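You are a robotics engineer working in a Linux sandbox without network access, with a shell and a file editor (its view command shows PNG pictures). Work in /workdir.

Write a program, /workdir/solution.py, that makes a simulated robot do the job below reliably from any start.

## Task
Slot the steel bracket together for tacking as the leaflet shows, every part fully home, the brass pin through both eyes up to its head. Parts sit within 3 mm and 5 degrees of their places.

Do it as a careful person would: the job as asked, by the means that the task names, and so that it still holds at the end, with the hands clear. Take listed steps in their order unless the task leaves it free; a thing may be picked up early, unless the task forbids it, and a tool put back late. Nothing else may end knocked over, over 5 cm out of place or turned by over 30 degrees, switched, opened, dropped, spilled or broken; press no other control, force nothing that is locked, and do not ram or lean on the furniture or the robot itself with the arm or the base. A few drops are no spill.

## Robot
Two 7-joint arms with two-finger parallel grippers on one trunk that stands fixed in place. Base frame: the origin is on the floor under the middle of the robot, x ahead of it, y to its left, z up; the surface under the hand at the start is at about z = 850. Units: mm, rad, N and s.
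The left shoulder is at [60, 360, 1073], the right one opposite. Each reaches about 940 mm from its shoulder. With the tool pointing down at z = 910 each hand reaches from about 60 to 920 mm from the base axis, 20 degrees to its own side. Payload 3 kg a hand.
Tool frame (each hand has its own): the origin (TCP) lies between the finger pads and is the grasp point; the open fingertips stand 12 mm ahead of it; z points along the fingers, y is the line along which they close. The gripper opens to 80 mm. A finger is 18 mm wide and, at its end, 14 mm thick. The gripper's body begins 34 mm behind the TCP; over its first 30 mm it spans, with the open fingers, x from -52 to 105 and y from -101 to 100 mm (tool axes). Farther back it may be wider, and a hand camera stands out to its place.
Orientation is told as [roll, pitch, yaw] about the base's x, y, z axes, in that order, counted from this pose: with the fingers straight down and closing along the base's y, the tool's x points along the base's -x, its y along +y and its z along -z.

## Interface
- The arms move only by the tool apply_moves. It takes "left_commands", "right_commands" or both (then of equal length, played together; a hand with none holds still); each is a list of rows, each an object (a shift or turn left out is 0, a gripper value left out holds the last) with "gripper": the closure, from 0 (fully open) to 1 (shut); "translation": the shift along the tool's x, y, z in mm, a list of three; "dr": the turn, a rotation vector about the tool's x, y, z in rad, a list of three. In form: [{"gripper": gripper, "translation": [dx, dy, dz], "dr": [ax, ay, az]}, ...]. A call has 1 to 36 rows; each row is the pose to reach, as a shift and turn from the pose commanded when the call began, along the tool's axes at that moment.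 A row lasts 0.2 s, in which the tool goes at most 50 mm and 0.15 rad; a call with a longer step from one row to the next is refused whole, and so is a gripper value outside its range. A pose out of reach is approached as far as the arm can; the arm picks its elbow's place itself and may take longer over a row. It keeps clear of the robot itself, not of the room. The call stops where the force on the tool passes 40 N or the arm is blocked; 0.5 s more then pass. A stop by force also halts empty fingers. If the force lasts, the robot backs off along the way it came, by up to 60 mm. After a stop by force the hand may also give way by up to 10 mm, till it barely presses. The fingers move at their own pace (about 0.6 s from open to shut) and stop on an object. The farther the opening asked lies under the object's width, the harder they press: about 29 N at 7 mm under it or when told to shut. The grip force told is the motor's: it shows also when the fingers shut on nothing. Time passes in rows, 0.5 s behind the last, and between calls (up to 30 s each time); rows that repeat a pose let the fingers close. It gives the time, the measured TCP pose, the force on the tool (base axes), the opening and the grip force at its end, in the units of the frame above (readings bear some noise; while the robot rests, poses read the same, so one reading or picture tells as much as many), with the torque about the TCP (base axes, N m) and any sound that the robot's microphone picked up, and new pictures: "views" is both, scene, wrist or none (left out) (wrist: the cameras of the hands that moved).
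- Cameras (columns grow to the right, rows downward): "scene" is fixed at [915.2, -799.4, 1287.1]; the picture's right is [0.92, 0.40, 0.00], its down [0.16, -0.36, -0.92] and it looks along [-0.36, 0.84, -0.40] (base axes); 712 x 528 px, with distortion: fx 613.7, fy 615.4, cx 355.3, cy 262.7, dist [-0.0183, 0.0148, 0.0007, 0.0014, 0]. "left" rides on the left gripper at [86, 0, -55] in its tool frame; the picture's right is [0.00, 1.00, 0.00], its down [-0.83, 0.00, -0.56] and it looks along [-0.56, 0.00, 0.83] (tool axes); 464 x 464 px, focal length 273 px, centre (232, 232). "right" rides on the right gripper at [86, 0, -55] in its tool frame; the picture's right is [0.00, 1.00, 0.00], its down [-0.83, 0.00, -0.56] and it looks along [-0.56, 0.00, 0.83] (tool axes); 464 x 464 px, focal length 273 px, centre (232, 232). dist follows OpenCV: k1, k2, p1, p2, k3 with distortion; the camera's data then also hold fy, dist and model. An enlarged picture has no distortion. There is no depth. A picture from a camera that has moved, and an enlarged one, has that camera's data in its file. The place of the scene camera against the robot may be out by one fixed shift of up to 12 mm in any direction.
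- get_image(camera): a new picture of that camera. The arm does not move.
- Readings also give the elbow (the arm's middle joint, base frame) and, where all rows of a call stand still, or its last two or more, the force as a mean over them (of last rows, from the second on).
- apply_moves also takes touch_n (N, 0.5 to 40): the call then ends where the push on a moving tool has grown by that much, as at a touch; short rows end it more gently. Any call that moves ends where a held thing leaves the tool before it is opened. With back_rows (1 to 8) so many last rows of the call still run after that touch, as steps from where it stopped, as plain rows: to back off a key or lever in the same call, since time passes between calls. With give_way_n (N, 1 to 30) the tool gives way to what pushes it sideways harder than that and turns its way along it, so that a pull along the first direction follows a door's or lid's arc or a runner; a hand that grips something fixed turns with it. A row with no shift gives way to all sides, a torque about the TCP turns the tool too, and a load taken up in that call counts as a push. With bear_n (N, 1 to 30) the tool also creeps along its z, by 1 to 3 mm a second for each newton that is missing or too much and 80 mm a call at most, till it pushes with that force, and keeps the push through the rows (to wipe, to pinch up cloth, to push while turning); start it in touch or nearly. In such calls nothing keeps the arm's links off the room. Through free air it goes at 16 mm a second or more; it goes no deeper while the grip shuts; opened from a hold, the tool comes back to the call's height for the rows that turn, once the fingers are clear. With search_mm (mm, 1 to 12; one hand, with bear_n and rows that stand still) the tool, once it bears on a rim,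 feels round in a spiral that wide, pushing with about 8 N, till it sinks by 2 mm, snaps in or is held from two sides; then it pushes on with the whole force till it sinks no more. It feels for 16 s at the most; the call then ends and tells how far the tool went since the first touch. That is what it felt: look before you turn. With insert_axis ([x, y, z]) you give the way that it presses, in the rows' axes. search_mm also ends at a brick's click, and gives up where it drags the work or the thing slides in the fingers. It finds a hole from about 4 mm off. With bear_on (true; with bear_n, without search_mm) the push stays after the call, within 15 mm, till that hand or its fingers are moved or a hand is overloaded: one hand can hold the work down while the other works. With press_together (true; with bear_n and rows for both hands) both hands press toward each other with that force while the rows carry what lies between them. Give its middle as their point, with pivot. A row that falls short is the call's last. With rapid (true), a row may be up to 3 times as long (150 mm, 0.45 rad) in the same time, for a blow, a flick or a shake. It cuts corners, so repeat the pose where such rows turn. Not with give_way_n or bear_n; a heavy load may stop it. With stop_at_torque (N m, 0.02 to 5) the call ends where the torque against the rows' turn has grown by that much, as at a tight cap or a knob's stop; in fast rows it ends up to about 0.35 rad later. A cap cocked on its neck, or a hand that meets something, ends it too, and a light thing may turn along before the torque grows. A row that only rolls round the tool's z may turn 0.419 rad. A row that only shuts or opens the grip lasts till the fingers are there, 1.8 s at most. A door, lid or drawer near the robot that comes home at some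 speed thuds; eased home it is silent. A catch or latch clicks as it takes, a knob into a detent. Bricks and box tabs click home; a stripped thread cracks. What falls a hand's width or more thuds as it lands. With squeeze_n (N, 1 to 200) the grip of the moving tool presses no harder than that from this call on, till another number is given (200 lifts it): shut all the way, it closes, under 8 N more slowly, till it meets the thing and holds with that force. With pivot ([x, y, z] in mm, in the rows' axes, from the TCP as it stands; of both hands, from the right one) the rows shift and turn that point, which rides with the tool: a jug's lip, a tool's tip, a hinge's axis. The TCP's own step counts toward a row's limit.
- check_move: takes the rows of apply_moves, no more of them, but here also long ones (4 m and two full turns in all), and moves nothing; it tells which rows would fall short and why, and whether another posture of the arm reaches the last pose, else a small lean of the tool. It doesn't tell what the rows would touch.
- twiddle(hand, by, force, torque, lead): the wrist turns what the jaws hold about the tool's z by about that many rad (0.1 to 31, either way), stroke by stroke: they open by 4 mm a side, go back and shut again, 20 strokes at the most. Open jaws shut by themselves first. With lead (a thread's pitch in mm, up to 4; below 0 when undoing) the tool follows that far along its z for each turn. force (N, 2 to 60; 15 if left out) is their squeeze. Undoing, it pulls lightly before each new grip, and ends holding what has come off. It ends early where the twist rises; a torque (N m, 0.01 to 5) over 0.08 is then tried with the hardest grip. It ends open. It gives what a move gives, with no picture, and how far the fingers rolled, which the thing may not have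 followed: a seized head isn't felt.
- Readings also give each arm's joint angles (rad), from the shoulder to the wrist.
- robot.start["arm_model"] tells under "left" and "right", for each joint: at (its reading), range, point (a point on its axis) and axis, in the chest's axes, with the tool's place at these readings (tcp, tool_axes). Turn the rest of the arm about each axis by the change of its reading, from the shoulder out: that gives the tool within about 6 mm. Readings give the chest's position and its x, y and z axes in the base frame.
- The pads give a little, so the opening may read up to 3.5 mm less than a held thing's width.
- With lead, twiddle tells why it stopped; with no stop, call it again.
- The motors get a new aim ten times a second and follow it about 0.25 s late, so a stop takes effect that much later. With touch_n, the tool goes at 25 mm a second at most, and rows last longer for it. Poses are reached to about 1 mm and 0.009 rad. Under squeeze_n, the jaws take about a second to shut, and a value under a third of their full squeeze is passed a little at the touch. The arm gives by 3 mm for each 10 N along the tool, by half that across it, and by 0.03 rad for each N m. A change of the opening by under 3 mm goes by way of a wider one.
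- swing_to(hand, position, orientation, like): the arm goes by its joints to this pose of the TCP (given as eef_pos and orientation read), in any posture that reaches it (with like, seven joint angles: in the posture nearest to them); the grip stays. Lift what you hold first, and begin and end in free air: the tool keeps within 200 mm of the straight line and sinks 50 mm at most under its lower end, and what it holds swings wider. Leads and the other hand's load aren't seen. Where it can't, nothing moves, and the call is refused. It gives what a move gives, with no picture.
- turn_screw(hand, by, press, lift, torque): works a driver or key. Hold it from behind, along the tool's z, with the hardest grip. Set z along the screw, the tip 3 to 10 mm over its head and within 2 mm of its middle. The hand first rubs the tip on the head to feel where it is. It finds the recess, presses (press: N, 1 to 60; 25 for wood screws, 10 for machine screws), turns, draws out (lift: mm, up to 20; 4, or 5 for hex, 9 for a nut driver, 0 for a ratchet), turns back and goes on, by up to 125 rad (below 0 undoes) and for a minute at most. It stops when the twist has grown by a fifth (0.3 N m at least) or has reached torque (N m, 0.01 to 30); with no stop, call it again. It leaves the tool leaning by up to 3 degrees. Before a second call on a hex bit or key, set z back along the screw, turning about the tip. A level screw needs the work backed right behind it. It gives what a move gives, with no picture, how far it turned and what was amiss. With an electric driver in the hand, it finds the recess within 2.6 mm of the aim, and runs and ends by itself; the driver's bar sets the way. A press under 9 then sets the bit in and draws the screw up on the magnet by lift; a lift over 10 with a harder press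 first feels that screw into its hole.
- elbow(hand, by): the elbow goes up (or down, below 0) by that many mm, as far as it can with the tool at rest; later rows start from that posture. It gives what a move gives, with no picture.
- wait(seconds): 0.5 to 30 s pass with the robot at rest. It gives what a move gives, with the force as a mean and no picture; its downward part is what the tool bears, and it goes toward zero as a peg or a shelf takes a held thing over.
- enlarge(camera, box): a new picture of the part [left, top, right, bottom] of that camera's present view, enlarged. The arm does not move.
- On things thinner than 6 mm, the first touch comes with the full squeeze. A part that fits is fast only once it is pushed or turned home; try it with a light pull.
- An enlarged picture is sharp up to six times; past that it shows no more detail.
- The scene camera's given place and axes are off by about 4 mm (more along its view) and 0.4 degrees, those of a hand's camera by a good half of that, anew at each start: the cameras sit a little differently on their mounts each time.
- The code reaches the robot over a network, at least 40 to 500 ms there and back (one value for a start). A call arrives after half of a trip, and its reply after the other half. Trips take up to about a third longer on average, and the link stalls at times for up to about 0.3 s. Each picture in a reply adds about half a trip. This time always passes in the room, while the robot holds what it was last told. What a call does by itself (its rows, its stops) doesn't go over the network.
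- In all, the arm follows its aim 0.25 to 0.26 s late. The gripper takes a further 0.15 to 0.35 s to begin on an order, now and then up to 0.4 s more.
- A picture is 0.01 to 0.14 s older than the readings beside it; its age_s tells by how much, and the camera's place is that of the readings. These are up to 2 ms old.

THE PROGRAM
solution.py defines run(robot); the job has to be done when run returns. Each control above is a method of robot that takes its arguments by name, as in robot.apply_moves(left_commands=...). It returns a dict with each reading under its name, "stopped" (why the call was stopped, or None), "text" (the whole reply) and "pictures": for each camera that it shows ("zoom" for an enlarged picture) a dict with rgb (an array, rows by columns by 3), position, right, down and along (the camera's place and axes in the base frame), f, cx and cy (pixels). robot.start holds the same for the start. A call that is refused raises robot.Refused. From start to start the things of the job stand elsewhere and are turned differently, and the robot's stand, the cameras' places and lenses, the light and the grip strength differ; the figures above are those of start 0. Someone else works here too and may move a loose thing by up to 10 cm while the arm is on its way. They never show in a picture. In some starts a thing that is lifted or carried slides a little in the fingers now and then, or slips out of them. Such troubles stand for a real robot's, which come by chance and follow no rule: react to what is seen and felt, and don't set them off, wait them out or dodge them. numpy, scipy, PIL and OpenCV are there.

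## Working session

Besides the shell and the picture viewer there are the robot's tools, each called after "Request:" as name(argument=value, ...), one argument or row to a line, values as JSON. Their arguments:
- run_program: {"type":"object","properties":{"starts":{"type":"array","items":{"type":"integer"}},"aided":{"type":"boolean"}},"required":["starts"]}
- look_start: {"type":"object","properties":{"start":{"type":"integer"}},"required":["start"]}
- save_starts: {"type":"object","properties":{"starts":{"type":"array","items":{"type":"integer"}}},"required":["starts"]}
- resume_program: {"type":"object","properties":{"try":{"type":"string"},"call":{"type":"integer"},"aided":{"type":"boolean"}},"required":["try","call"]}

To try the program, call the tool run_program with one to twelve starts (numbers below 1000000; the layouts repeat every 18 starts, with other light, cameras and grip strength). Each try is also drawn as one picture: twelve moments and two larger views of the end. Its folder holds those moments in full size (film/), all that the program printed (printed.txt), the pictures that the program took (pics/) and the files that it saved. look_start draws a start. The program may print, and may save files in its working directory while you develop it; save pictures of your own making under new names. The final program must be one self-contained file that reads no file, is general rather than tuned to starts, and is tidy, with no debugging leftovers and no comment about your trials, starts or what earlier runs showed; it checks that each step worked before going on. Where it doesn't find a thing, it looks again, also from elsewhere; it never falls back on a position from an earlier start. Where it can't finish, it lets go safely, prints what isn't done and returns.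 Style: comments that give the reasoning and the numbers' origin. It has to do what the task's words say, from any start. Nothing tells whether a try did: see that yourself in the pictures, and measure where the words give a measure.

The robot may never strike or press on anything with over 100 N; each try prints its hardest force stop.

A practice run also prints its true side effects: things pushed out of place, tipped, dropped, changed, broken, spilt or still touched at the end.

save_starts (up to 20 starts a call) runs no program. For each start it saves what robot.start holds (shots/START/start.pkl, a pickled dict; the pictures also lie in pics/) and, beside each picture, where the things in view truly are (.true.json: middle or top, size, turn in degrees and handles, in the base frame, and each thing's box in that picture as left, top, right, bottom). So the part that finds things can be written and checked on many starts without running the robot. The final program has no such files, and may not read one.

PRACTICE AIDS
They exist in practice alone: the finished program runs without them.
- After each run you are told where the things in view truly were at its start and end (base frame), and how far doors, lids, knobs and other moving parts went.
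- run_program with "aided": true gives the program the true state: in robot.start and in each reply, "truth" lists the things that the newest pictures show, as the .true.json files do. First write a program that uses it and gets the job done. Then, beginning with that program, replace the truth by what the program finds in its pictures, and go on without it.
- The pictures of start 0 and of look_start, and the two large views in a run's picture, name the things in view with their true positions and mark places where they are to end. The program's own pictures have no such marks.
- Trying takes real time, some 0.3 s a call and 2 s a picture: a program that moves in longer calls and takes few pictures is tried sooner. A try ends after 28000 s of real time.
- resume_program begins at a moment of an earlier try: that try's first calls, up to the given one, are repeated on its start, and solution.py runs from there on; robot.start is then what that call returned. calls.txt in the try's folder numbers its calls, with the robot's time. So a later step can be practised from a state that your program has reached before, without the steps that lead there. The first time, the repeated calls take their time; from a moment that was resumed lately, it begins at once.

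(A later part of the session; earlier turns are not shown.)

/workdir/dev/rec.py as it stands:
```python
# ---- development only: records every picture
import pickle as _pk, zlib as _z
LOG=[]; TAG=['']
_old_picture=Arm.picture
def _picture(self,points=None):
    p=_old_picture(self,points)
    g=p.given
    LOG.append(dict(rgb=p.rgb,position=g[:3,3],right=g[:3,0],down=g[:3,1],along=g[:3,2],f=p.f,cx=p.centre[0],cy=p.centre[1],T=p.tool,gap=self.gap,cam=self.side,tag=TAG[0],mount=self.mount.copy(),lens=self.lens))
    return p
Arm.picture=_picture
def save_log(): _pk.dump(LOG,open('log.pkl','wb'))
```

```bash
cd /workdir; ls; ls dev; wc -l dev/p*.py dev/aid.py dev/rec.py; cat dev/p1_geom.py dev/p2_models.py
```

```text
__pycache__
dev
lst.py
pics
runs
shots
solution.py
start0
a1.py
a10.py
a11.py
a12.py
a2.py
a3.py
a4.py
a5.py
a6.py
a7.py
a8.py
a9.py
aid.py
base0.py
dbg.py
e1.py
e2.py
e3.py
e4.py
e5.py
e6.py
e7.py
e8.py
fit0.py
fit6.pkl
m6.pkl
mk.sh
mont.py
p1_geom.py
p2_models.py
p3_vision.py
p5_arm.py
p6_plan.py
p7_bench.py
p8_job.py
rec.py
  177 dev/p1_geom.py
  121 dev/p2_models.py
  214 dev/p3_vision.py
  203 dev/p5_arm.py
  161 dev/p6_plan.py
  140 dev/p7_bench.py
  297 dev/p8_job.py
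   43 dev/aid.py
   11 dev/rec.py
 1367 total
import collections
import functools
import itertools

import cv2
import numpy as np
from scipy.optimize import least_squares
from scipy.spatial.transform import Rotation

# ---------------------------------------------------------------------------
# Poses: 4 x 4 matrices, mm and rad.
# ---------------------------------------------------------------------------
PI = np.pi
UP = np.array([0.0, 0.0, 1.0])
inv = np.linalg.inv
norm = np.linalg.norm


def unit(v):
    return np.asarray(v, float) / max(norm(v), 1e-9)


def wrap(angle, period=2 * PI):
    return (angle + period / 2) % period - period / 2


def shift(x=0.0, y=0.0, z=0.0):
    T = np.eye(4)
    T[:3, 3] = x, y, z
    return T


def turn(x=0.0, y=0.0, z=0.0):
    """The pose that turns by this rotation vector."""
    T = np.eye(4)
    T[:3, :3] = cv2.Rodrigues(np.array([x, y, z], float))[0]
    return T


def flat(x, y, z, yaw=0.0):
    return shift(x, y, z) @ turn(z=yaw)


def from_twist(v):
    T = turn(*v[3:])
    T[:3, 3] = v[:3]
    return T


def to_twist(T):
    return np.r_[T[:3, 3], Rotation.from_matrix(T[:3, :3]).as_rotvec()]


def apply(T, points):
    return np.asarray(points, float) @ T[:3, :3].T + T[:3, 3]


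def heading(T):
    return np.arctan2(T[1, 0], T[0, 0])


def level(angle):
    return np.array([np.cos(angle), np.sin(angle), 0.0])


def widened(points, margin):
    """The corners of the points' box, grown by the margin."""
    return np.array(list(itertools.product(*zip(points.min(0) - margin, points.max(0) + margin))))


def raised(T, height):
    return shift(z=height) @ T


# ---------------------------------------------------------------------------
# Solids. Everything is built from prisms, which serve both to predict the
# edges in a picture and to measure the room that the hand has.
# ---------------------------------------------------------------------------
def rectangle(w, h, x=0.0, y=0.0):
    return np.array([[-w, -h], [w, -h], [w, h], [-w, h]]) / 2 + [x, y]


def circle(diameter, x=0.0, y=0.0, n=24):
    a = np.arange(n) * 2 * PI / n
    # The polygon straddles the circle, so that it is not too small on average.
    return np.c_[np.cos(a), np.sin(a)] * diameter / 2 * (1 + (PI / n) ** 2 / 3) + [x, y]


def mirrored(half):
    """A whole outline from its right half, listed from the bottom up."""
    half = np.array(half, float)
    return np.vstack([half, half[::-1] * [-1, 1]])


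class Prism:
    """An anticlockwise outline with holes, drawn out along z of its own frame."""

    def __init__(self, outline, low, high, holes=(), frame=None, step=2.5, across=None):
        self.frame = np.eye(4) if frame is None else frame
        self.low, self.high = low, high
        rings = [np.array(outline, float)] + [np.array(h, float)[::-1] for h in holes]
        self.a = np.vstack(rings)
        self.b = np.vstack([np.roll(r, -1, 0) for r in rings])
        corner, other = np.r_[self.a.min(0), low], np.r_[self.a.max(0), high]
        self.middle, self.half = (corner + other) / 2, (other - corner) / 2
        self.edges = self._edge_samples(rings, step, across or step)

    def _edge_samples(self, rings, step, across):
        """Rows of point, tangent, the two faces' normals and 1 for a real crease."""
        rows = []
        for ring in rings:
            sides = np.roll(ring, -1, 0) - ring
            tangents = np.c_[sides / norm(sides, axis=1)[:, None], np.zeros(len(ring))]
            normals = np.cross(tangents, UP)
            for i, (corner, side) in enumerate(zip(ring, sides)):
                count = max(1, round(norm(side) / step))
                for s in (np.arange(count) + 0.5) / count:
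                    for z, cap in ((self.low, -UP), (self.high, UP)):
                        rows.append([*(corner + s * side), z, *tangents[i], *cap, *normals[i], 1])
                count = max(1, round((self.high - self.low) / across))
                crease = normals[i] @ normals[i - 1] < 0.85
                for s in (np.arange(count) + 0.5) / count:
                    z = self.low + s * (self.high - self.low)
                    rows.append([*corner, z, *UP, *normals[i - 1], *normals[i], crease])
        rows = np.array(rows)
        for k in (0, 3, 6, 9):
            rows[:, k:k + 3] = rows[:, k:k + 3] @ self.frame[:3, :3].T
        rows[:, :3] += self.frame[:3, 3]
        return rows

    def _inside(self, xy):
        a, b, y = self.a, self.b, xy[:, 1:]
        across = a[:, 0] + (y - a[:, 1]) * (b[:, 0] - a[:, 0]) / (b[:, 1] - a[:, 1] + 1e-12)
        return (((a[:, 1] > y) != (b[:, 1] > y)) & (xy[:, :1] < across)).sum(1) % 2 == 1

    def hides(self, T, eye, points):
        """Which points lie behind this prism (its body at T) as seen from the eye."""
        back = inv(T @ self.frame)
        eye = apply(back, eye)
        ray = apply(back, points) - eye + 1e-9
        t0, t1 = (self.middle - self.half - eye) / ray, (self.middle + self.half - eye) / ray
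        enter = np.maximum(np.minimum(t0, t1).max(1), 0)
        leave = np.minimum(np.maximum(t0, t1).min(1), 1)
        hidden = enter < leave
        k = np.flatnonzero(hidden)
        if len(k):
            # Within the bounding box the ray is a segment in the outline's plane.
            p = eye[:2] + ray[k, :2] * enter[k, None]
            d = ray[k, :2] * (leave - enter)[k, None]
            e, w = self.b - self.a, self.a - p[:, None]
            den = d[:, :1] * e[:, 1] - d[:, 1:] * e[:, 0] + 1e-12
            s = (w[..., 0] * e[:, 1] - w[..., 1] * e[:, 0]) / den
            u = (w[..., 0] * d[:, 1:] - w[..., 1] * d[:, :1]) / den
            crosses = ((s > 0) & (s < 1) & (u >= 0) & (u <= 1)).any(1)
            hidden[k] = crosses | self._inside(p + d / 2)
        return hidden

    def distance(self, T, points, limit):
        """Signed distances of points from this prism, exact where under the limit."""
        p = apply(inv(T @ self.frame), points)
        outside = np.abs(p - self.middle) - self.half
        result = outside.max(1)
        k = np.flatnonzero(result < limit)
        if len(k):
            e, w = self.b - self.a, p[k, None, :2] - self.a
            s = np.clip((w * e).sum(2) / (e * e).sum(1), 0, 1)
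            d = np.sqrt(((w - s[..., None] * e) ** 2).sum(2).min(1))
            d = np.where(self._inside(p[k, :2]), -d, d)
            h = outside[k, 2]
            result[k] = np.where((d > 0) & (h > 0), np.hypot(d, h), np.maximum(d, h))
        return result


def block(sx, sy, low, high, x=0.0, y=0.0, step=2.5):
    return Prism(rectangle(sx, sy, x, y), low, high, step=step)


# ---------------------------------------------------------------------------
# The kit. Sizes are in mm, measured in enlarged pictures of the parts; the
# places are those of the leaflet's view from above. Each slot and hole is 1 mm
# larger than what goes into it.
# ---------------------------------------------------------------------------
TABLE_Z = 850.0
SHEET = 6.0     # webs, ribs, gussets and lugs
SLAB = 8.0      # foot plate and deck
TAB = 7.5       # how far tabs and the boss's spigot stand out
LEAD = 1.5      # chamfer on tabs and notches, in the sheet's plane only
HEIGHT = 50.0   # webs and ribs, without tabs
EYE = 24.0      # the lugs' eyes above the deck
RIB_X, WEB_Y, TAB_X, GUSSET_X, LUG_X = 44.0, 18.0, 22.0, 66.0, 16.0
HOLE = np.array([78.0, 42.0])


def tab(x, width, z, out):
    """Outline of a tab on the edge at z, pointing up (1) or down (-1), left to right."""
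    left, right, end = x - width / 2, x + width / 2, z + out * TAB
    return [(left, z), (left, end - out * LEAD), (left + LEAD, end),
            (right - LEAD, end), (right, end - out * LEAD), (right, z)]


def notch(x, z, inward):
    """Outline of a halving notch, left to right."""
    left, right, end = x - 3.5, x + 3.5, z + inward * HEIGHT / 2
    return [(left - LEAD, z), (left, z + inward * LEAD), (left, end),
            (right, end), (right, z + inward * LEAD), (right + LEAD, z)]


def sheet(outline, holes=()):
    """An upright part: x along it, y across it, z up from the edge that it stands on."""
    return [Prism(outline, -SHEET / 2, SHEET / 2, holes, turn(x=PI / 2), step=2.0, across=1.0)]


WEB_SLOTS = [rectangle(17, 7, sx * TAB_X, sy * WEB_Y) for sx in (-1, 1) for sy in (-1, 1)]
WEB_TOP = notch(0, HEIGHT, -1)[3:] + tab(TAB_X, 16, HEIGHT, 1) + notch(RIB_X, HEIGHT, -1)
LUG_TOP = [(20 * np.cos(a), EYE + 20 * np.sin(a)) for a in np.linspace(0, PI, 17)]
ALONG_X = turn(y=PI / 2)
SHAPES = {
    # z = 0 on its upper face
    "plate": [Prism(rectangle(200, 130), -SLAB, 0, WEB_SLOTS
                    + [rectangle(23, 7, s * GUSSET_X) for s in (-1, 1)]
                    + [circle(17, *s * HOLE) for s in (-1, 1)], step=3.0)],
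    "web": sheet(mirrored(tab(TAB_X, 16, 0, -1) + [(60, 0), (60, HEIGHT)] + WEB_TOP[::-1])),
    "rib": sheet(mirrored(notch(WEB_Y, 0, 1) + [(52, 0), (52, 10), (28, HEIGHT)])),
    # x = 0 in the middle of its tab, the toe toward +x
    "gusset": sheet([(-19, 0)] + tab(0, 22, 0, -1) + [(21, 0), (21, 17.6), (-5, 44), (-19, 44)]),
    "lug": sheet([(-20, 0)] + tab(0, 20, 0, -1) + [(20, 0)] + LUG_TOP, [circle(13, 0, EYE)]),
    # z = 0 on its lower face
    "deck": [Prism(rectangle(124, 56), 0, SLAB,
                   WEB_SLOTS + [rectangle(7, 21, s * LUG_X) for s in (-1, 1)])],
    # z = 0 at the shoulder, the spigot below
    "boss": [Prism(circle(24), 0, 14.5, [circle(12, n=16)]), Prism(circle(16, n=16), -TAB, 0)],
    # x = 0 at the shoulder, the shank along +x
    "pin": [Prism(circle(20), -22, 0, frame=ALONG_X), Prism(circle(12), 0, 41, frame=ALONG_X),
            Prism(circle(9), 41, 45, frame=ALONG_X)],
}

# The rack has z = 0 on its board. A row of long parts and a row of short ones
# stand between wooden rails, 45 mm apart.
BOARD = 12.0
LONG_X, SHORT_X, FIRST_Y, PITCH = -45.0, 80.0, -145.0, 45.0
RACKED = (
    [("web", shift(LONG_X, FIRST_Y + PITCH * i, TAB)) for i in (0, 1)]
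    + [("rib", shift(LONG_X, FIRST_Y + PITCH * i, 0)) for i in (2, 3, 4)]
    + [("gusset", shift(SHORT_X, FIRST_Y + PITCH * i, TAB)) for i in (0, 1)]
    + [("lug", shift(SHORT_X, FIRST_Y + PITCH * i, TAB)) for i in (2, 3)]
    + [("deck", shift(LONG_X, 105, 10)), ("pin", flat(83, 147, 10, PI))])
RAIL_LENGTH = {"web": 100, "rib": 90, "gusset": 36, "lug": 36}
SHAPES["rack"] = (
    [block(240, 340, -BOARD, 0, step=5.0)]
    + [block(RAIL_LENGTH[kind], 5, 0, 12, T[0, 3], T[1, 3] + side * 6, step=5.0)
       for kind, T in RACKED if kind in RAIL_LENGTH for side in (-1, 1)]
    + [Prism(rectangle(32, 32, SHORT_X, y), 0, 8, [circle(18, SHORT_X, y)]) for y in (37, 93)])
# The leaflet is an A3 sheet that leans back by 27 degrees; its frame is in the middle of
# its foot line, with y toward its back.
LEAFLET_FACE = turn(x=PI / 2 - 0.47)
SHAPES["leaflet"] = [Prism(rectangle(420, 297, 0, 148.5), -2, 0, frame=LEAFLET_FACE, step=8.0)]
# The bare table round the rack, as least and greatest x and y in the rack's frame. Beyond
# its x stand the bench's own clamp and work, up to 195 mm high; the hands keep out of there.
TABLE = (-130.0, 425.0, -450.0, 180.0)
SHAPES["fixtures"] = [block(300, 260, -BOARD, 195 - BOARD, TABLE[1] + 150, -130, step=15.0)]

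# The leaflet's steps: each kind of part with its seats in the plate's frame. The
# bracket looks the same after half a turn, so the pin may go in from either end.
HALF_TURNS = [turn(), turn(z=PI)]
SEATS = {
    "web": [half @ shift(y=WEB_Y) for half in HALF_TURNS],
    "rib": [flat(x, 0, 0, PI / 2) for x in (0, RIB_X, -RIB_X)],
    "gusset": [half @ shift(GUSSET_X) for half in HALF_TURNS],
    "boss": [half @ shift(*HOLE) for half in HALF_TURNS],
    "deck": [shift(z=HEIGHT)],
    "lug": [flat(x, 0, HEIGHT + SLAB, PI / 2) for x in (LUG_X, -LUG_X)],
    "pin": [half @ shift(-LUG_X - SHEET / 2, 0, HEIGHT + SLAB + EYE) for half in HALF_TURNS],
}
COUNT = {"web": 2, "rib": 3, "gusset": 2, "boss": 2, "deck": 1, "lug": 2, "pin": 1}
# The turns after which a part fits its seat again.
SYMMETRIES = {kind: HALF_TURNS for kind in ("web", "rib", "deck", "lug")}
SYMMETRIES.update(gusset=[turn()], pin=[turn()], boss=[turn(z=k * PI / 12) for k in range(24)])


class Thing:
    def __init__(self, kind, T):
        self.kind, self.shape, self.T = kind, SHAPES[kind], T
        self.seat = None        # one of SEATS, once it is home
        self.edges = np.vstack([prism.edges[:, :3] for prism in self.shape])

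    @property
    def body(self):
        return self.shape, self.T

    @property
    def points(self):
        return apply(self.T, self.edges)

    @property
    def place(self):
        return self.T[:3, 3]
```

```bash
cd /workdir; cat dev/p3_vision.py dev/p5_arm.py
```

```text
# ---------------------------------------------------------------------------
# Vision: the edges of a solid are drawn into the pictures, and its pose is
# moved until they lie on the pictures' edges. A "body" is a shape and its pose.
# ---------------------------------------------------------------------------
FOUND = 0.38    # support: a true pose has 0.5 to 0.9 of its edges confirmed, a false one under 0.3


def edge_field(image):
    """Each pixel's edge as a vector at twice its angle (so that the sign of the
    contrast drops out), of length near 1 on the crest of any clear edge."""
    xx = yy = xy = 0
    # Steel against wood differs more in hue than in brightness.
    for channel in (image.mean(2), 1.5 * (image[..., 0] - image[..., 2])):
        gx, gy = (cv2.Sobel(channel, cv2.CV_32F, *d, scale=1 / 8) for d in ((1, 0), (0, 1)))
        xx, yy, xy = xx + gx * gx, yy + gy * gy, xy + gx * gy
    energy = xx + yy + 1e-6
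    noise = max(0.35 ** 2, float(np.percentile(energy, 40)))
    crest = energy / cv2.dilate(energy, np.ones((3, 3), np.uint8))
    return np.dstack([xx - yy, 2 * xy]) * (crest / (energy + 25 * noise))[..., None]


def doubled(normals):
    return np.c_[normals[:, 0] ** 2 - normals[:, 1] ** 2, 2 * normals[:, 0] * normals[:, 1]]


class Picture:
    """A hand camera's picture. `mount` is the correction of the camera's given pose."""

    def __init__(self, data, mount):
        u, _, vt = np.linalg.svd(np.column_stack([data["right"], data["down"], data["along"]]))
        self.given = shift(*data["position"])
        self.given[:3, :3] = u @ vt
        self.mount = mount
        self.blockers = []      # the hand's own fingers
        self.f, self.centre = float(data["f"]), np.array([data["cx"], data["cy"]], float)
        self.rgb = np.asarray(data["rgb"])
        self.size = np.array(self.rgb.shape[1::-1])
        # The square root evens out the contrast of dark and light areas.
        self.image = cv2.GaussianBlur(16 * np.sqrt(self.rgb.astype(np.float32) + 4), (0, 0), 0.7)

    @property
    def pose(self):
        return self.given @ self.mount

    def field(self):
        return edge_field(self.image)

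    def project(self, points, pose=None):
        p = apply(inv(self.pose if pose is None else pose), points)
        return self.centre + self.f * p[..., :2] / np.maximum(p[..., 2:], 1.0)

    def sample(self, uv, image=None):
        uv = uv.astype(np.float32) - 0.5     # pixel centres lie at half numbers
        return cv2.remap(self.image if image is None else image, uv[..., 0], uv[..., 1],
                         cv2.INTER_LINEAR, borderMode=cv2.BORDER_REPLICATE)

    def shows(self, points, others=(), border=4):
        """Which points are inside the picture and not behind one of the other bodies."""
        uv, eye = self.project(points), self.pose[:3, 3]
        seen = ((uv > border) & (uv < self.size - border)).all(1)
        for shape, T in list(others) + self.blockers:
            for prism in shape:
                k = np.flatnonzero(seen)
                seen[k] = ~prism.hides(T, eye, points[k])
        return seen


class Edges:
    """The edges of a shape that one picture should show, as points with normals."""

    def __init__(self, picture, shape, T, others):
        self.picture = picture
        rows = np.vstack([prism.edges for prism in shape])
        to_eye = apply(inv(T), picture.pose[:3, 3]) - rows[:, :3]
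        front1 = (rows[:, 6:9] * to_eye).sum(1) > 0
        front2 = (rows[:, 9:12] * to_eye).sum(1) > 0
        keep = (front1 != front2) | (front1 & (rows[:, 12] > 0))
        # An edge seen end on has no direction in the picture.
        keep &= np.abs((rows[:, 3:6] * to_eye).sum(1)) < 0.97 * norm(to_eye, axis=1)
        rows = rows[keep]
        lifted = apply(T, rows[:, :3] + 0.15 * (rows[:, 6:9] + rows[:, 9:12]))
        rows = rows[picture.shows(lifted, [(shape, T)] + list(others))]
        self.points = rows[:, :3]
        self.uv = picture.project(apply(T, self.points))
        along = picture.project(apply(T, self.points + 0.2 * rows[:, 3:6])) - self.uv
        length = norm(along, axis=1)[:, None] + 1e-9
        self.normal = along[:, ::-1] / length * [-1, 1]
        self.stride = along / length * np.clip(length * 2, 0.6, 3)
        self.scale = picture.f / apply(inv(picture.pose) @ T, self.points)[:, 2]    # px a mm

    def offsets(self, T, pose=None):
        """How far (px) the edges move along their normals if the shape is at T."""
        return ((self.picture.project(apply(T, self.points), pose) - self.uv) * self.normal).sum(1)

    def match(self, spread):
        """The picture's edge within about `spread` mm of each point: its offset (px) and merit."""
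        sigma = np.maximum(spread * self.scale, 1.2)[:, None]
        reach = int(np.clip(2.5 * np.median(sigma) + 3, 7, 60))
        steps = np.arange(-2 * reach - 1, 2 * reach + 2) / 2
        line = self.uv[:, None] + steps[:, None] * self.normal[:, None]
        colour = np.mean([self.picture.sample(line + k * self.stride[:, None])
                          for k in (-2, -1, 0, 1, 2)], 0)
        change, steps = colour[:, 2:] - colour[:, :-2], steps[1:-1]
        g = np.hypot(change.mean(2), 1.5 * (change[..., 0] - change[..., 2]))
        noise = max(0.35, float(np.percentile(g, 30)))
        peak = np.zeros(g.shape, bool)
        peak[:, 1:-1] = (g[:, 1:-1] >= g[:, :-2]) & (g[:, 1:-1] > g[:, 2:])
        merit = peak * g ** 2 / (g ** 2 + (5 * noise) ** 2) * np.exp(-0.5 * (steps / sigma) ** 2)
        # A ripple on the flank of a stronger edge does not count.
        merit *= (g / (cv2.dilate(g, np.ones((1, 7), np.uint8)) + 1e-6)) ** 2
        rows, k = np.arange(len(g)), np.clip(merit.argmax(1), 1, g.shape[1] - 2)
        before, at, after = g[rows, k - 1], g[rows, k], g[rows, k + 1]
        fine = 0.25 * (before - after) / np.minimum(before - 2 * at + after, -1e-6)
        return steps[k] + np.clip(fine, -0.5, 0.5), merit[rows, k]


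def edges_in(pictures, shape, T, others):
    found = [Edges(p, shape, T, others) for p in pictures]
    return [e for e in found if len(e.points) >= 4]


def search(pictures, shape, T, others, spans, step):
    """The best pose on a grid around T, and its mean edge score.

    spans: how far each of its six numbers may be out; step: the grid's width in mm.
    """
    radius = max(norm(prism.edges[:, :3], axis=1).max() for prism in shape)
    steps = [step] * 3 + [1.5 * step / radius] * 3
    axes = [np.arange(-round(s / d), round(s / d) + 1) * d for s, d in zip(spans, steps)]
    twists = np.stack(np.meshgrid(*axes), -1).reshape(-1, 6)
    poses = np.tile(np.eye(4), (len(twists), 1, 1))
    poses[:, :3, :3] = Rotation.from_rotvec(twists[:, 3:]).as_matrix()
    poses[:, :3, 3] = twists[:, :3]
    poses = T @ poses
    total, count = np.zeros(len(poses)), 1
    for e in edges_in(pictures, shape, T, others):
        picture, thin = e.picture, 1 + len(e.points) * len(poses) // 2_000_000
        sigma = max(0.7, 0.5 * step * np.median(e.scale))
        field = cv2.GaussianBlur(picture.field, (0, 0), sigma) * np.hypot(1, 1.4 * sigma)
        seen = (inv(picture.pose) @ poses).astype(np.float32)
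        p = e.points[::thin].astype(np.float32) @ seen[:, :3, :3].transpose(0, 2, 1) + seen[:, None, :3, 3]
        uv = picture.centre.astype(np.float32) + picture.f * p[..., :2] / np.maximum(p[..., 2:], 1)
        u, v = (np.clip(uv[..., k], 0, picture.size[k] - 1).astype(np.int32) for k in (0, 1))
        total += thin * np.einsum("pnk,nk->p", field[v, u], doubled(e.normal[::thin]))
        count += len(e.points)
    best = np.argmax(total - 1e-6 * norm(twists / steps, axis=1))
    return poses[best], total[best] / count


def refine(pictures, shape, T, others, freedom, spreads=(1.0, 0.5, 0.3, 0.2)):
    """Draws the pose T onto the edges. freedom: how far each of its six numbers may be out."""
    start, freedom = T, np.maximum(freedom, 1e-5)
    for spread in spreads:
        sets = edges_in(pictures, shape, T, others)
        if not sets:
            break
        target, merit = np.concatenate([e.match(spread) for e in sets], axis=1)
        sigma = np.concatenate([np.maximum(spread * e.scale, 1.0) for e in sets]) * 0.6
        nudges = np.array([0.1, 0.1, 0.1, 0.002, 0.002, 0.002])
        J = np.column_stack([np.concatenate([e.offsets(T @ from_twist(d)) for e in sets])
                             for d in np.diag(nudges)]) / nudges
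        so_far, step = to_twist(inv(start) @ T), np.zeros(6)
        for _ in range(6):
            weight = merit / sigma ** 2 / (1 + ((target - J @ step) / sigma) ** 2) ** 2
            step = np.linalg.solve(J.T @ (J * weight[:, None]) + np.diag(freedom ** -2.0),
                                   J.T @ (weight * target) - so_far / freedom ** 2)
        T = T @ from_twist(step)
    return T


def support(pictures, shape, T, others):
    """The share of the shape's edges in view that the pictures confirm."""
    merits = [e.match(0.3)[1] for e in edges_in(pictures, shape, T, others)]
    # The constant keeps a handful of chance edges from counting as a find.
    return sum(m.sum() for m in merits) / (10 + sum(len(m) for m in merits))


def fit(pictures, shape, T, others, spans, slack=(0.3, 0.3, 0.3, 0.001, 0.001, 0.001)):
    """The pose within the spans of T that suits the pictures best, and its support."""
    spans = np.array(spans, float)
    step = max(0.8, spans[:3].max() / 8)
    T = search(pictures, shape, T, others, spans, step)[0]
    if step > 1.3:
        T = search(pictures, shape, T, others, spans / 4, step / 2)[0]
    T = refine(pictures, shape, T, others, np.maximum(spans / 2, slack))
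    return T, support(pictures, shape, T, others)


def solve_mount(pictures, T, others):
    """The camera's true seat on the hand, from pictures of the plate (near T) from all sides."""
    shape, found = SHAPES["plate"], []
    for picture in pictures:
        own, quality = fit([picture], shape, T, others, (9, 9, 0, 0, 0, 0.03), (5, 5, 5, 0.02, 0.02, 0.02))
        if quality > FOUND:
            edges = Edges(picture, shape, own, others)
            found.append((edges, *edges.match(0.2)))
    if len(found) < 2:
        return None
    # Unknowns: the plate's x, y and yaw, and the mount, which the task puts at 2 to 3 mm
    # and a quarter of a degree out.
    expected = np.array([20, 20, 0.1, 2, 2, 2, 0.004, 0.004, 0.004])

    def plate(v):
        return T @ flat(v[0], v[1], 0, v[2])

    def residuals(v):
        return np.concatenate([v / expected] + [
            (e.offsets(plate(v), e.picture.given @ from_twist(v[3:])) - at) * np.sqrt(merit)
            for e, at, merit in found])
    v = least_squares(residuals, np.zeros(9), loss="soft_l1", f_scale=0.4, x_scale=expected).x
    return from_twist(v[3:]), plate(v)


# ---------------------------------------------------------------------------
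# The arms.
# ---------------------------------------------------------------------------
DOWN = np.diag([-1.0, 1.0, -1.0, 1.0])     # the tool at orientation [0, 0, 0]
FULL_GAP = 80.0
TIP = 12.0              # fingertips ahead of the TCP
STRETCH = 692.0         # shoulder to wrist: check_move finds the arm stretched at 695


def tool_down(x, y, z, yaw, lean=(0.0, 0.0)):
    """A tool pose. lean: the way that the fingers point off the vertical, its length in rad."""
    return shift(x, y, z) @ turn(lean[1], -lean[0]) @ turn(z=yaw) @ DOWN


@functools.lru_cache(maxsize=None)
def fingers(gap):
    """Both fingers in the tool frame: the pad, and the shank that slants outward behind it."""
    side = [(0, TIP), (0, -7), (9, -22), (9, -35), (26, -35), (26, -22), (14.5, -7), (14.5, TIP)]
    outline = np.array(side, float) + [gap / 2, 0]
    frame = np.array([[0, 0, 1, 0], [1, 0, 0, 0], [0, 1, 0, 0], [0, 0, 0, 1.0]])
    return [Prism(outline, -9, 9, frame=half @ frame, step=4.0) for half in HALF_TURNS]


# The rest of the hand, from the task's figures and side views: the body, the
# box on its back, the camera on its stalk, and the round flange.
HAND = [
    Prism([(19, -34), (-19, -34), (-27, -75), (-32, -130), (32, -130), (27, -75)], -101, 101,
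          frame=turn(x=PI / 2), step=8.0),
    block(26, 36, -82, -45, x=-40, step=8.0),
    Prism([(96, -50), (73, -67), (28, -88), (28, -100), (85, -87), (109, -70)], -14, 14,
          frame=turn(x=PI / 2), step=8.0),
    Prism(circle(110, n=12), -200, -105, step=25.0)]


class Trouble(Exception):
    """A step did not work; the message says how."""


class Arm:
    def __init__(self, robot, side):
        self.robot, self.side = robot, side
        start = robot.start
        self.shoulder = np.array(start["chest position"]) + (
            np.array(start["arm_model"][side]["point"][0]) @ np.array(start["chest axes"]))
        # The last joint's range is lopsided; this is its middle, as a turn from the arm's plane.
        self.mid_twist = 0.78 if side == "right" else -0.78
        self.mount = np.eye(4)
        self.calibrated = False
        self.part = None        # the thing in the fingers
        self.grip = None        # and its pose in the tool frame
        self._read(start)
        self.aim = self.pose    # rows count from the commanded pose, so it is kept here
        self.lens = inv(self.pose) @ Picture(start["pictures"][side], self.mount).given

    def _read(self, reply):
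        def get(name):
            return reply[f"{self.side}_{name}"]
        self.pose = shift(*get("eef_pos"))
        self.pose[:3, :3] = Rotation.from_euler("xyz", get("orientation")).as_matrix()
        self.pose = self.pose @ DOWN
        self.force = np.array(reply.get(f"{self.side}_mean force", get("wrist_force")), float)
        self.gap = float(get("finger_gap"))
        if self.part:
            self.part.T = self.pose @ self.grip

    # -- reach ---------------------------------------------------------------
    def posture(self, T):
        """Wrist point, forearm direction, mm of stretch to spare, rad of twist to spare.

        Lengths are those of arm_model: upper arm 327, forearm 393, the wrist
        point 207 behind the TCP and 88 to the side. The elbow is taken to be up.
        """
        z = T[:3, 2]
        behind = T[:3, 3] - 207 * z
        wrist = behind - 88 * unit((behind - self.shoulder) * [1, 1, 0])
        for _ in range(2):
            span = norm(wrist - self.shoulder)
            out = (wrist - self.shoulder) / span
            bend = np.arccos(np.clip((393 ** 2 + span ** 2 - 327 ** 2) / (2 * 393 * span), -1, 1))
            forearm = np.cos(bend + 0.21) * out - np.sin(bend + 0.21) * unit(UP - out[2] * out)
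            link = unit(forearm - (forearm @ z) * z)
            wrist = behind - 88 * link
        twist = np.arctan2(-link @ T[:3, 1], -link @ T[:3, 0])
        span = norm(wrist - self.shoulder)
        # Near the robot's own trunk, or with the tool in line with the forearm, it moves badly.
        cramped = min(span - 280, 600 * (0.96 - forearm @ z))
        return wrist, forearm, min(STRETCH - span, cramped), 2.65 - abs(wrap(twist - self.mid_twist))

    def reaches(self, *poses):
        return all(min(self.posture(T)[2:]) >= 0 for T in poses)

    def bearing(self, point):
        """The angle of the level direction from the shoulder to the point."""
        return np.arctan2(point[1] - self.shoulder[1], point[0] - self.shoulder[0])

    def distance(self, points):
        return norm(np.asarray(points)[..., :2] - self.shoulder[:2], axis=-1)

    def drawn_in(self, T):
        """The pose, moved toward the shoulder as far as the arm's length asks."""
        for _ in range(3):
            wrist = self.posture(T)[0]
            excess = norm(wrist - self.shoulder) - STRETCH
            if excess <= 0:
                break
            T = shift(*-(excess + 1) * level(self.bearing(wrist))) @ T
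        return T

    def coordinates(self, T):
        """Position, yaw and lean, with the yaw counted so that it never crosses the joint's stop."""
        z = T[:3, 2]
        lean = unit(z[:2]) * np.arccos(np.clip(-z[2], -1, 1))
        yaw = heading(inv(turn(lean[1], -lean[0])) @ T @ DOWN)
        middle = self.bearing(T[:3, 3] - 207 * z) + self.mid_twist
        return np.r_[T[:3, 3], middle + wrap(yaw - middle), lean]

    # -- moving --------------------------------------------------------------
    def play(self, poses, gap=None, pressing=False, **options):
        """One call through these poses. Returns why it was stopped, or None."""
        rows = []
        for T in poses:
            twist = to_twist(inv(self.aim) @ T)
            rows.append({"translation": twist[:3].tolist(), "dr": twist[3:].tolist()})
        if gap is not None:
            rows[0]["gripper"] = float(np.clip(1 - gap / FULL_GAP, 0, 1))
        reply = self.robot.apply_moves(**{f"{self.side}_commands": rows}, **options)
        self._read(reply)
        self.reply = reply
        # The motors' aim moves in steps of 1 mm and 0.009 rad. Small differences are those
        # steps and are averaged; after a stop or a large difference the reading is the aim,
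        # unless the arm is being made to give.
        error = to_twist(inv(poses[-1]) @ self.pose)
        share = np.full(6, 0.25)
        if pressing and not reply["stopped"]:
            share[:] = 0
        elif norm(error[3:]) > 0.015:
            share[:] = 1
        elif reply["stopped"] or "bear_n" in options or norm(error[:3]) > 2:
            share[:3] = 1
        self.aim = poses[-1] @ from_twist(share * error)
        return reply["stopped"]

    def path(self, waypoints, step):
        """Poses through the waypoints, with a gentle start and end to each leg."""
        poses, here = [], self.coordinates(self.aim)
        for T in waypoints:
            there = self.coordinates(T)
            d = there - here
            length = max(norm(d[:3]) / step, norm(d[3:]) / 0.13)
            count = int(np.ceil(length + 1)) if length > 0.5 else 1
            speeds = np.ones(count)
            speeds[[0, -1]] = 0.5
            for s in np.cumsum(speeds) / speeds.sum():
                c = here + s * d
                poses.append(tool_down(*c[:4], c[4:]))
            here = there
        return poses

    def move(self, *waypoints, step=40.0, rest=0, gap=None, **options):
        """Moves through the waypoints; `rest` more rows let the arm settle."""
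        poses = self.path(waypoints, step)
        poses = [self.drawn_in(T) if step > 30 else T for T in poses[:-1]] + poses[-1:] * (1 + rest)
        for k in range(0, len(poses), 36):
            stopped = self.play(poses[k:k + 36], gap, **options)
            if stopped:
                return stopped
            if norm(self.pose[:3, 3] - poses[k:k + 36][-1][:3, 3]) > 15:
                return "the arm fell short"
        return None

    def set_gap(self, gap):
        self.play([self.aim], gap)

    # -- looking -------------------------------------------------------------
    def picture(self, points=None):
        """A new picture; with points, enlarged as far as keeps them all in it."""
        whole = self.robot.start["pictures"][self.side]
        size, box = len(whole["rgb"]), None
        if points is not None:
            p = apply(inv(self.pose @ self.lens @ self.mount), points)
            uv = np.clip(size / 2 + whole["f"] * p[:, :2] / np.maximum(p[:, 2:], 1), 0, size)
            side = int(np.clip(np.ptp(uv, axis=0).max() + 24, size / 6, size))
            corner = np.clip((uv.min(0) + uv.max(0) - side) / 2, 0, size - side).astype(int)
            if side < 0.9 * size:
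                box = [int(v) for v in (*corner, *(corner + side))]
        if box:
            data = self.robot.enlarge(camera=self.side, box=box)["pictures"]["zoom"]
        else:
            data = self.robot.get_image(camera=self.side)["pictures"][self.side]
        picture = Picture(data, self.mount)
        # The camera's given place is finer and later than the last reading of the pose.
        self.pose = picture.tool = picture.given @ inv(self.lens)
        picture.blockers = [(fingers(round(self.gap)) + HAND[:1], self.pose)]
        if self.part:
            self.part.T = self.pose @ self.grip
        return picture

    def facing(self, point, distance, yaw, lean):
        """The tool pose that has the point in the middle of the picture."""
        R = tool_down(0, 0, 0, yaw, lean)
        return shift(*(point - apply(R @ self.lens, [0, 0, distance]))) @ R
```

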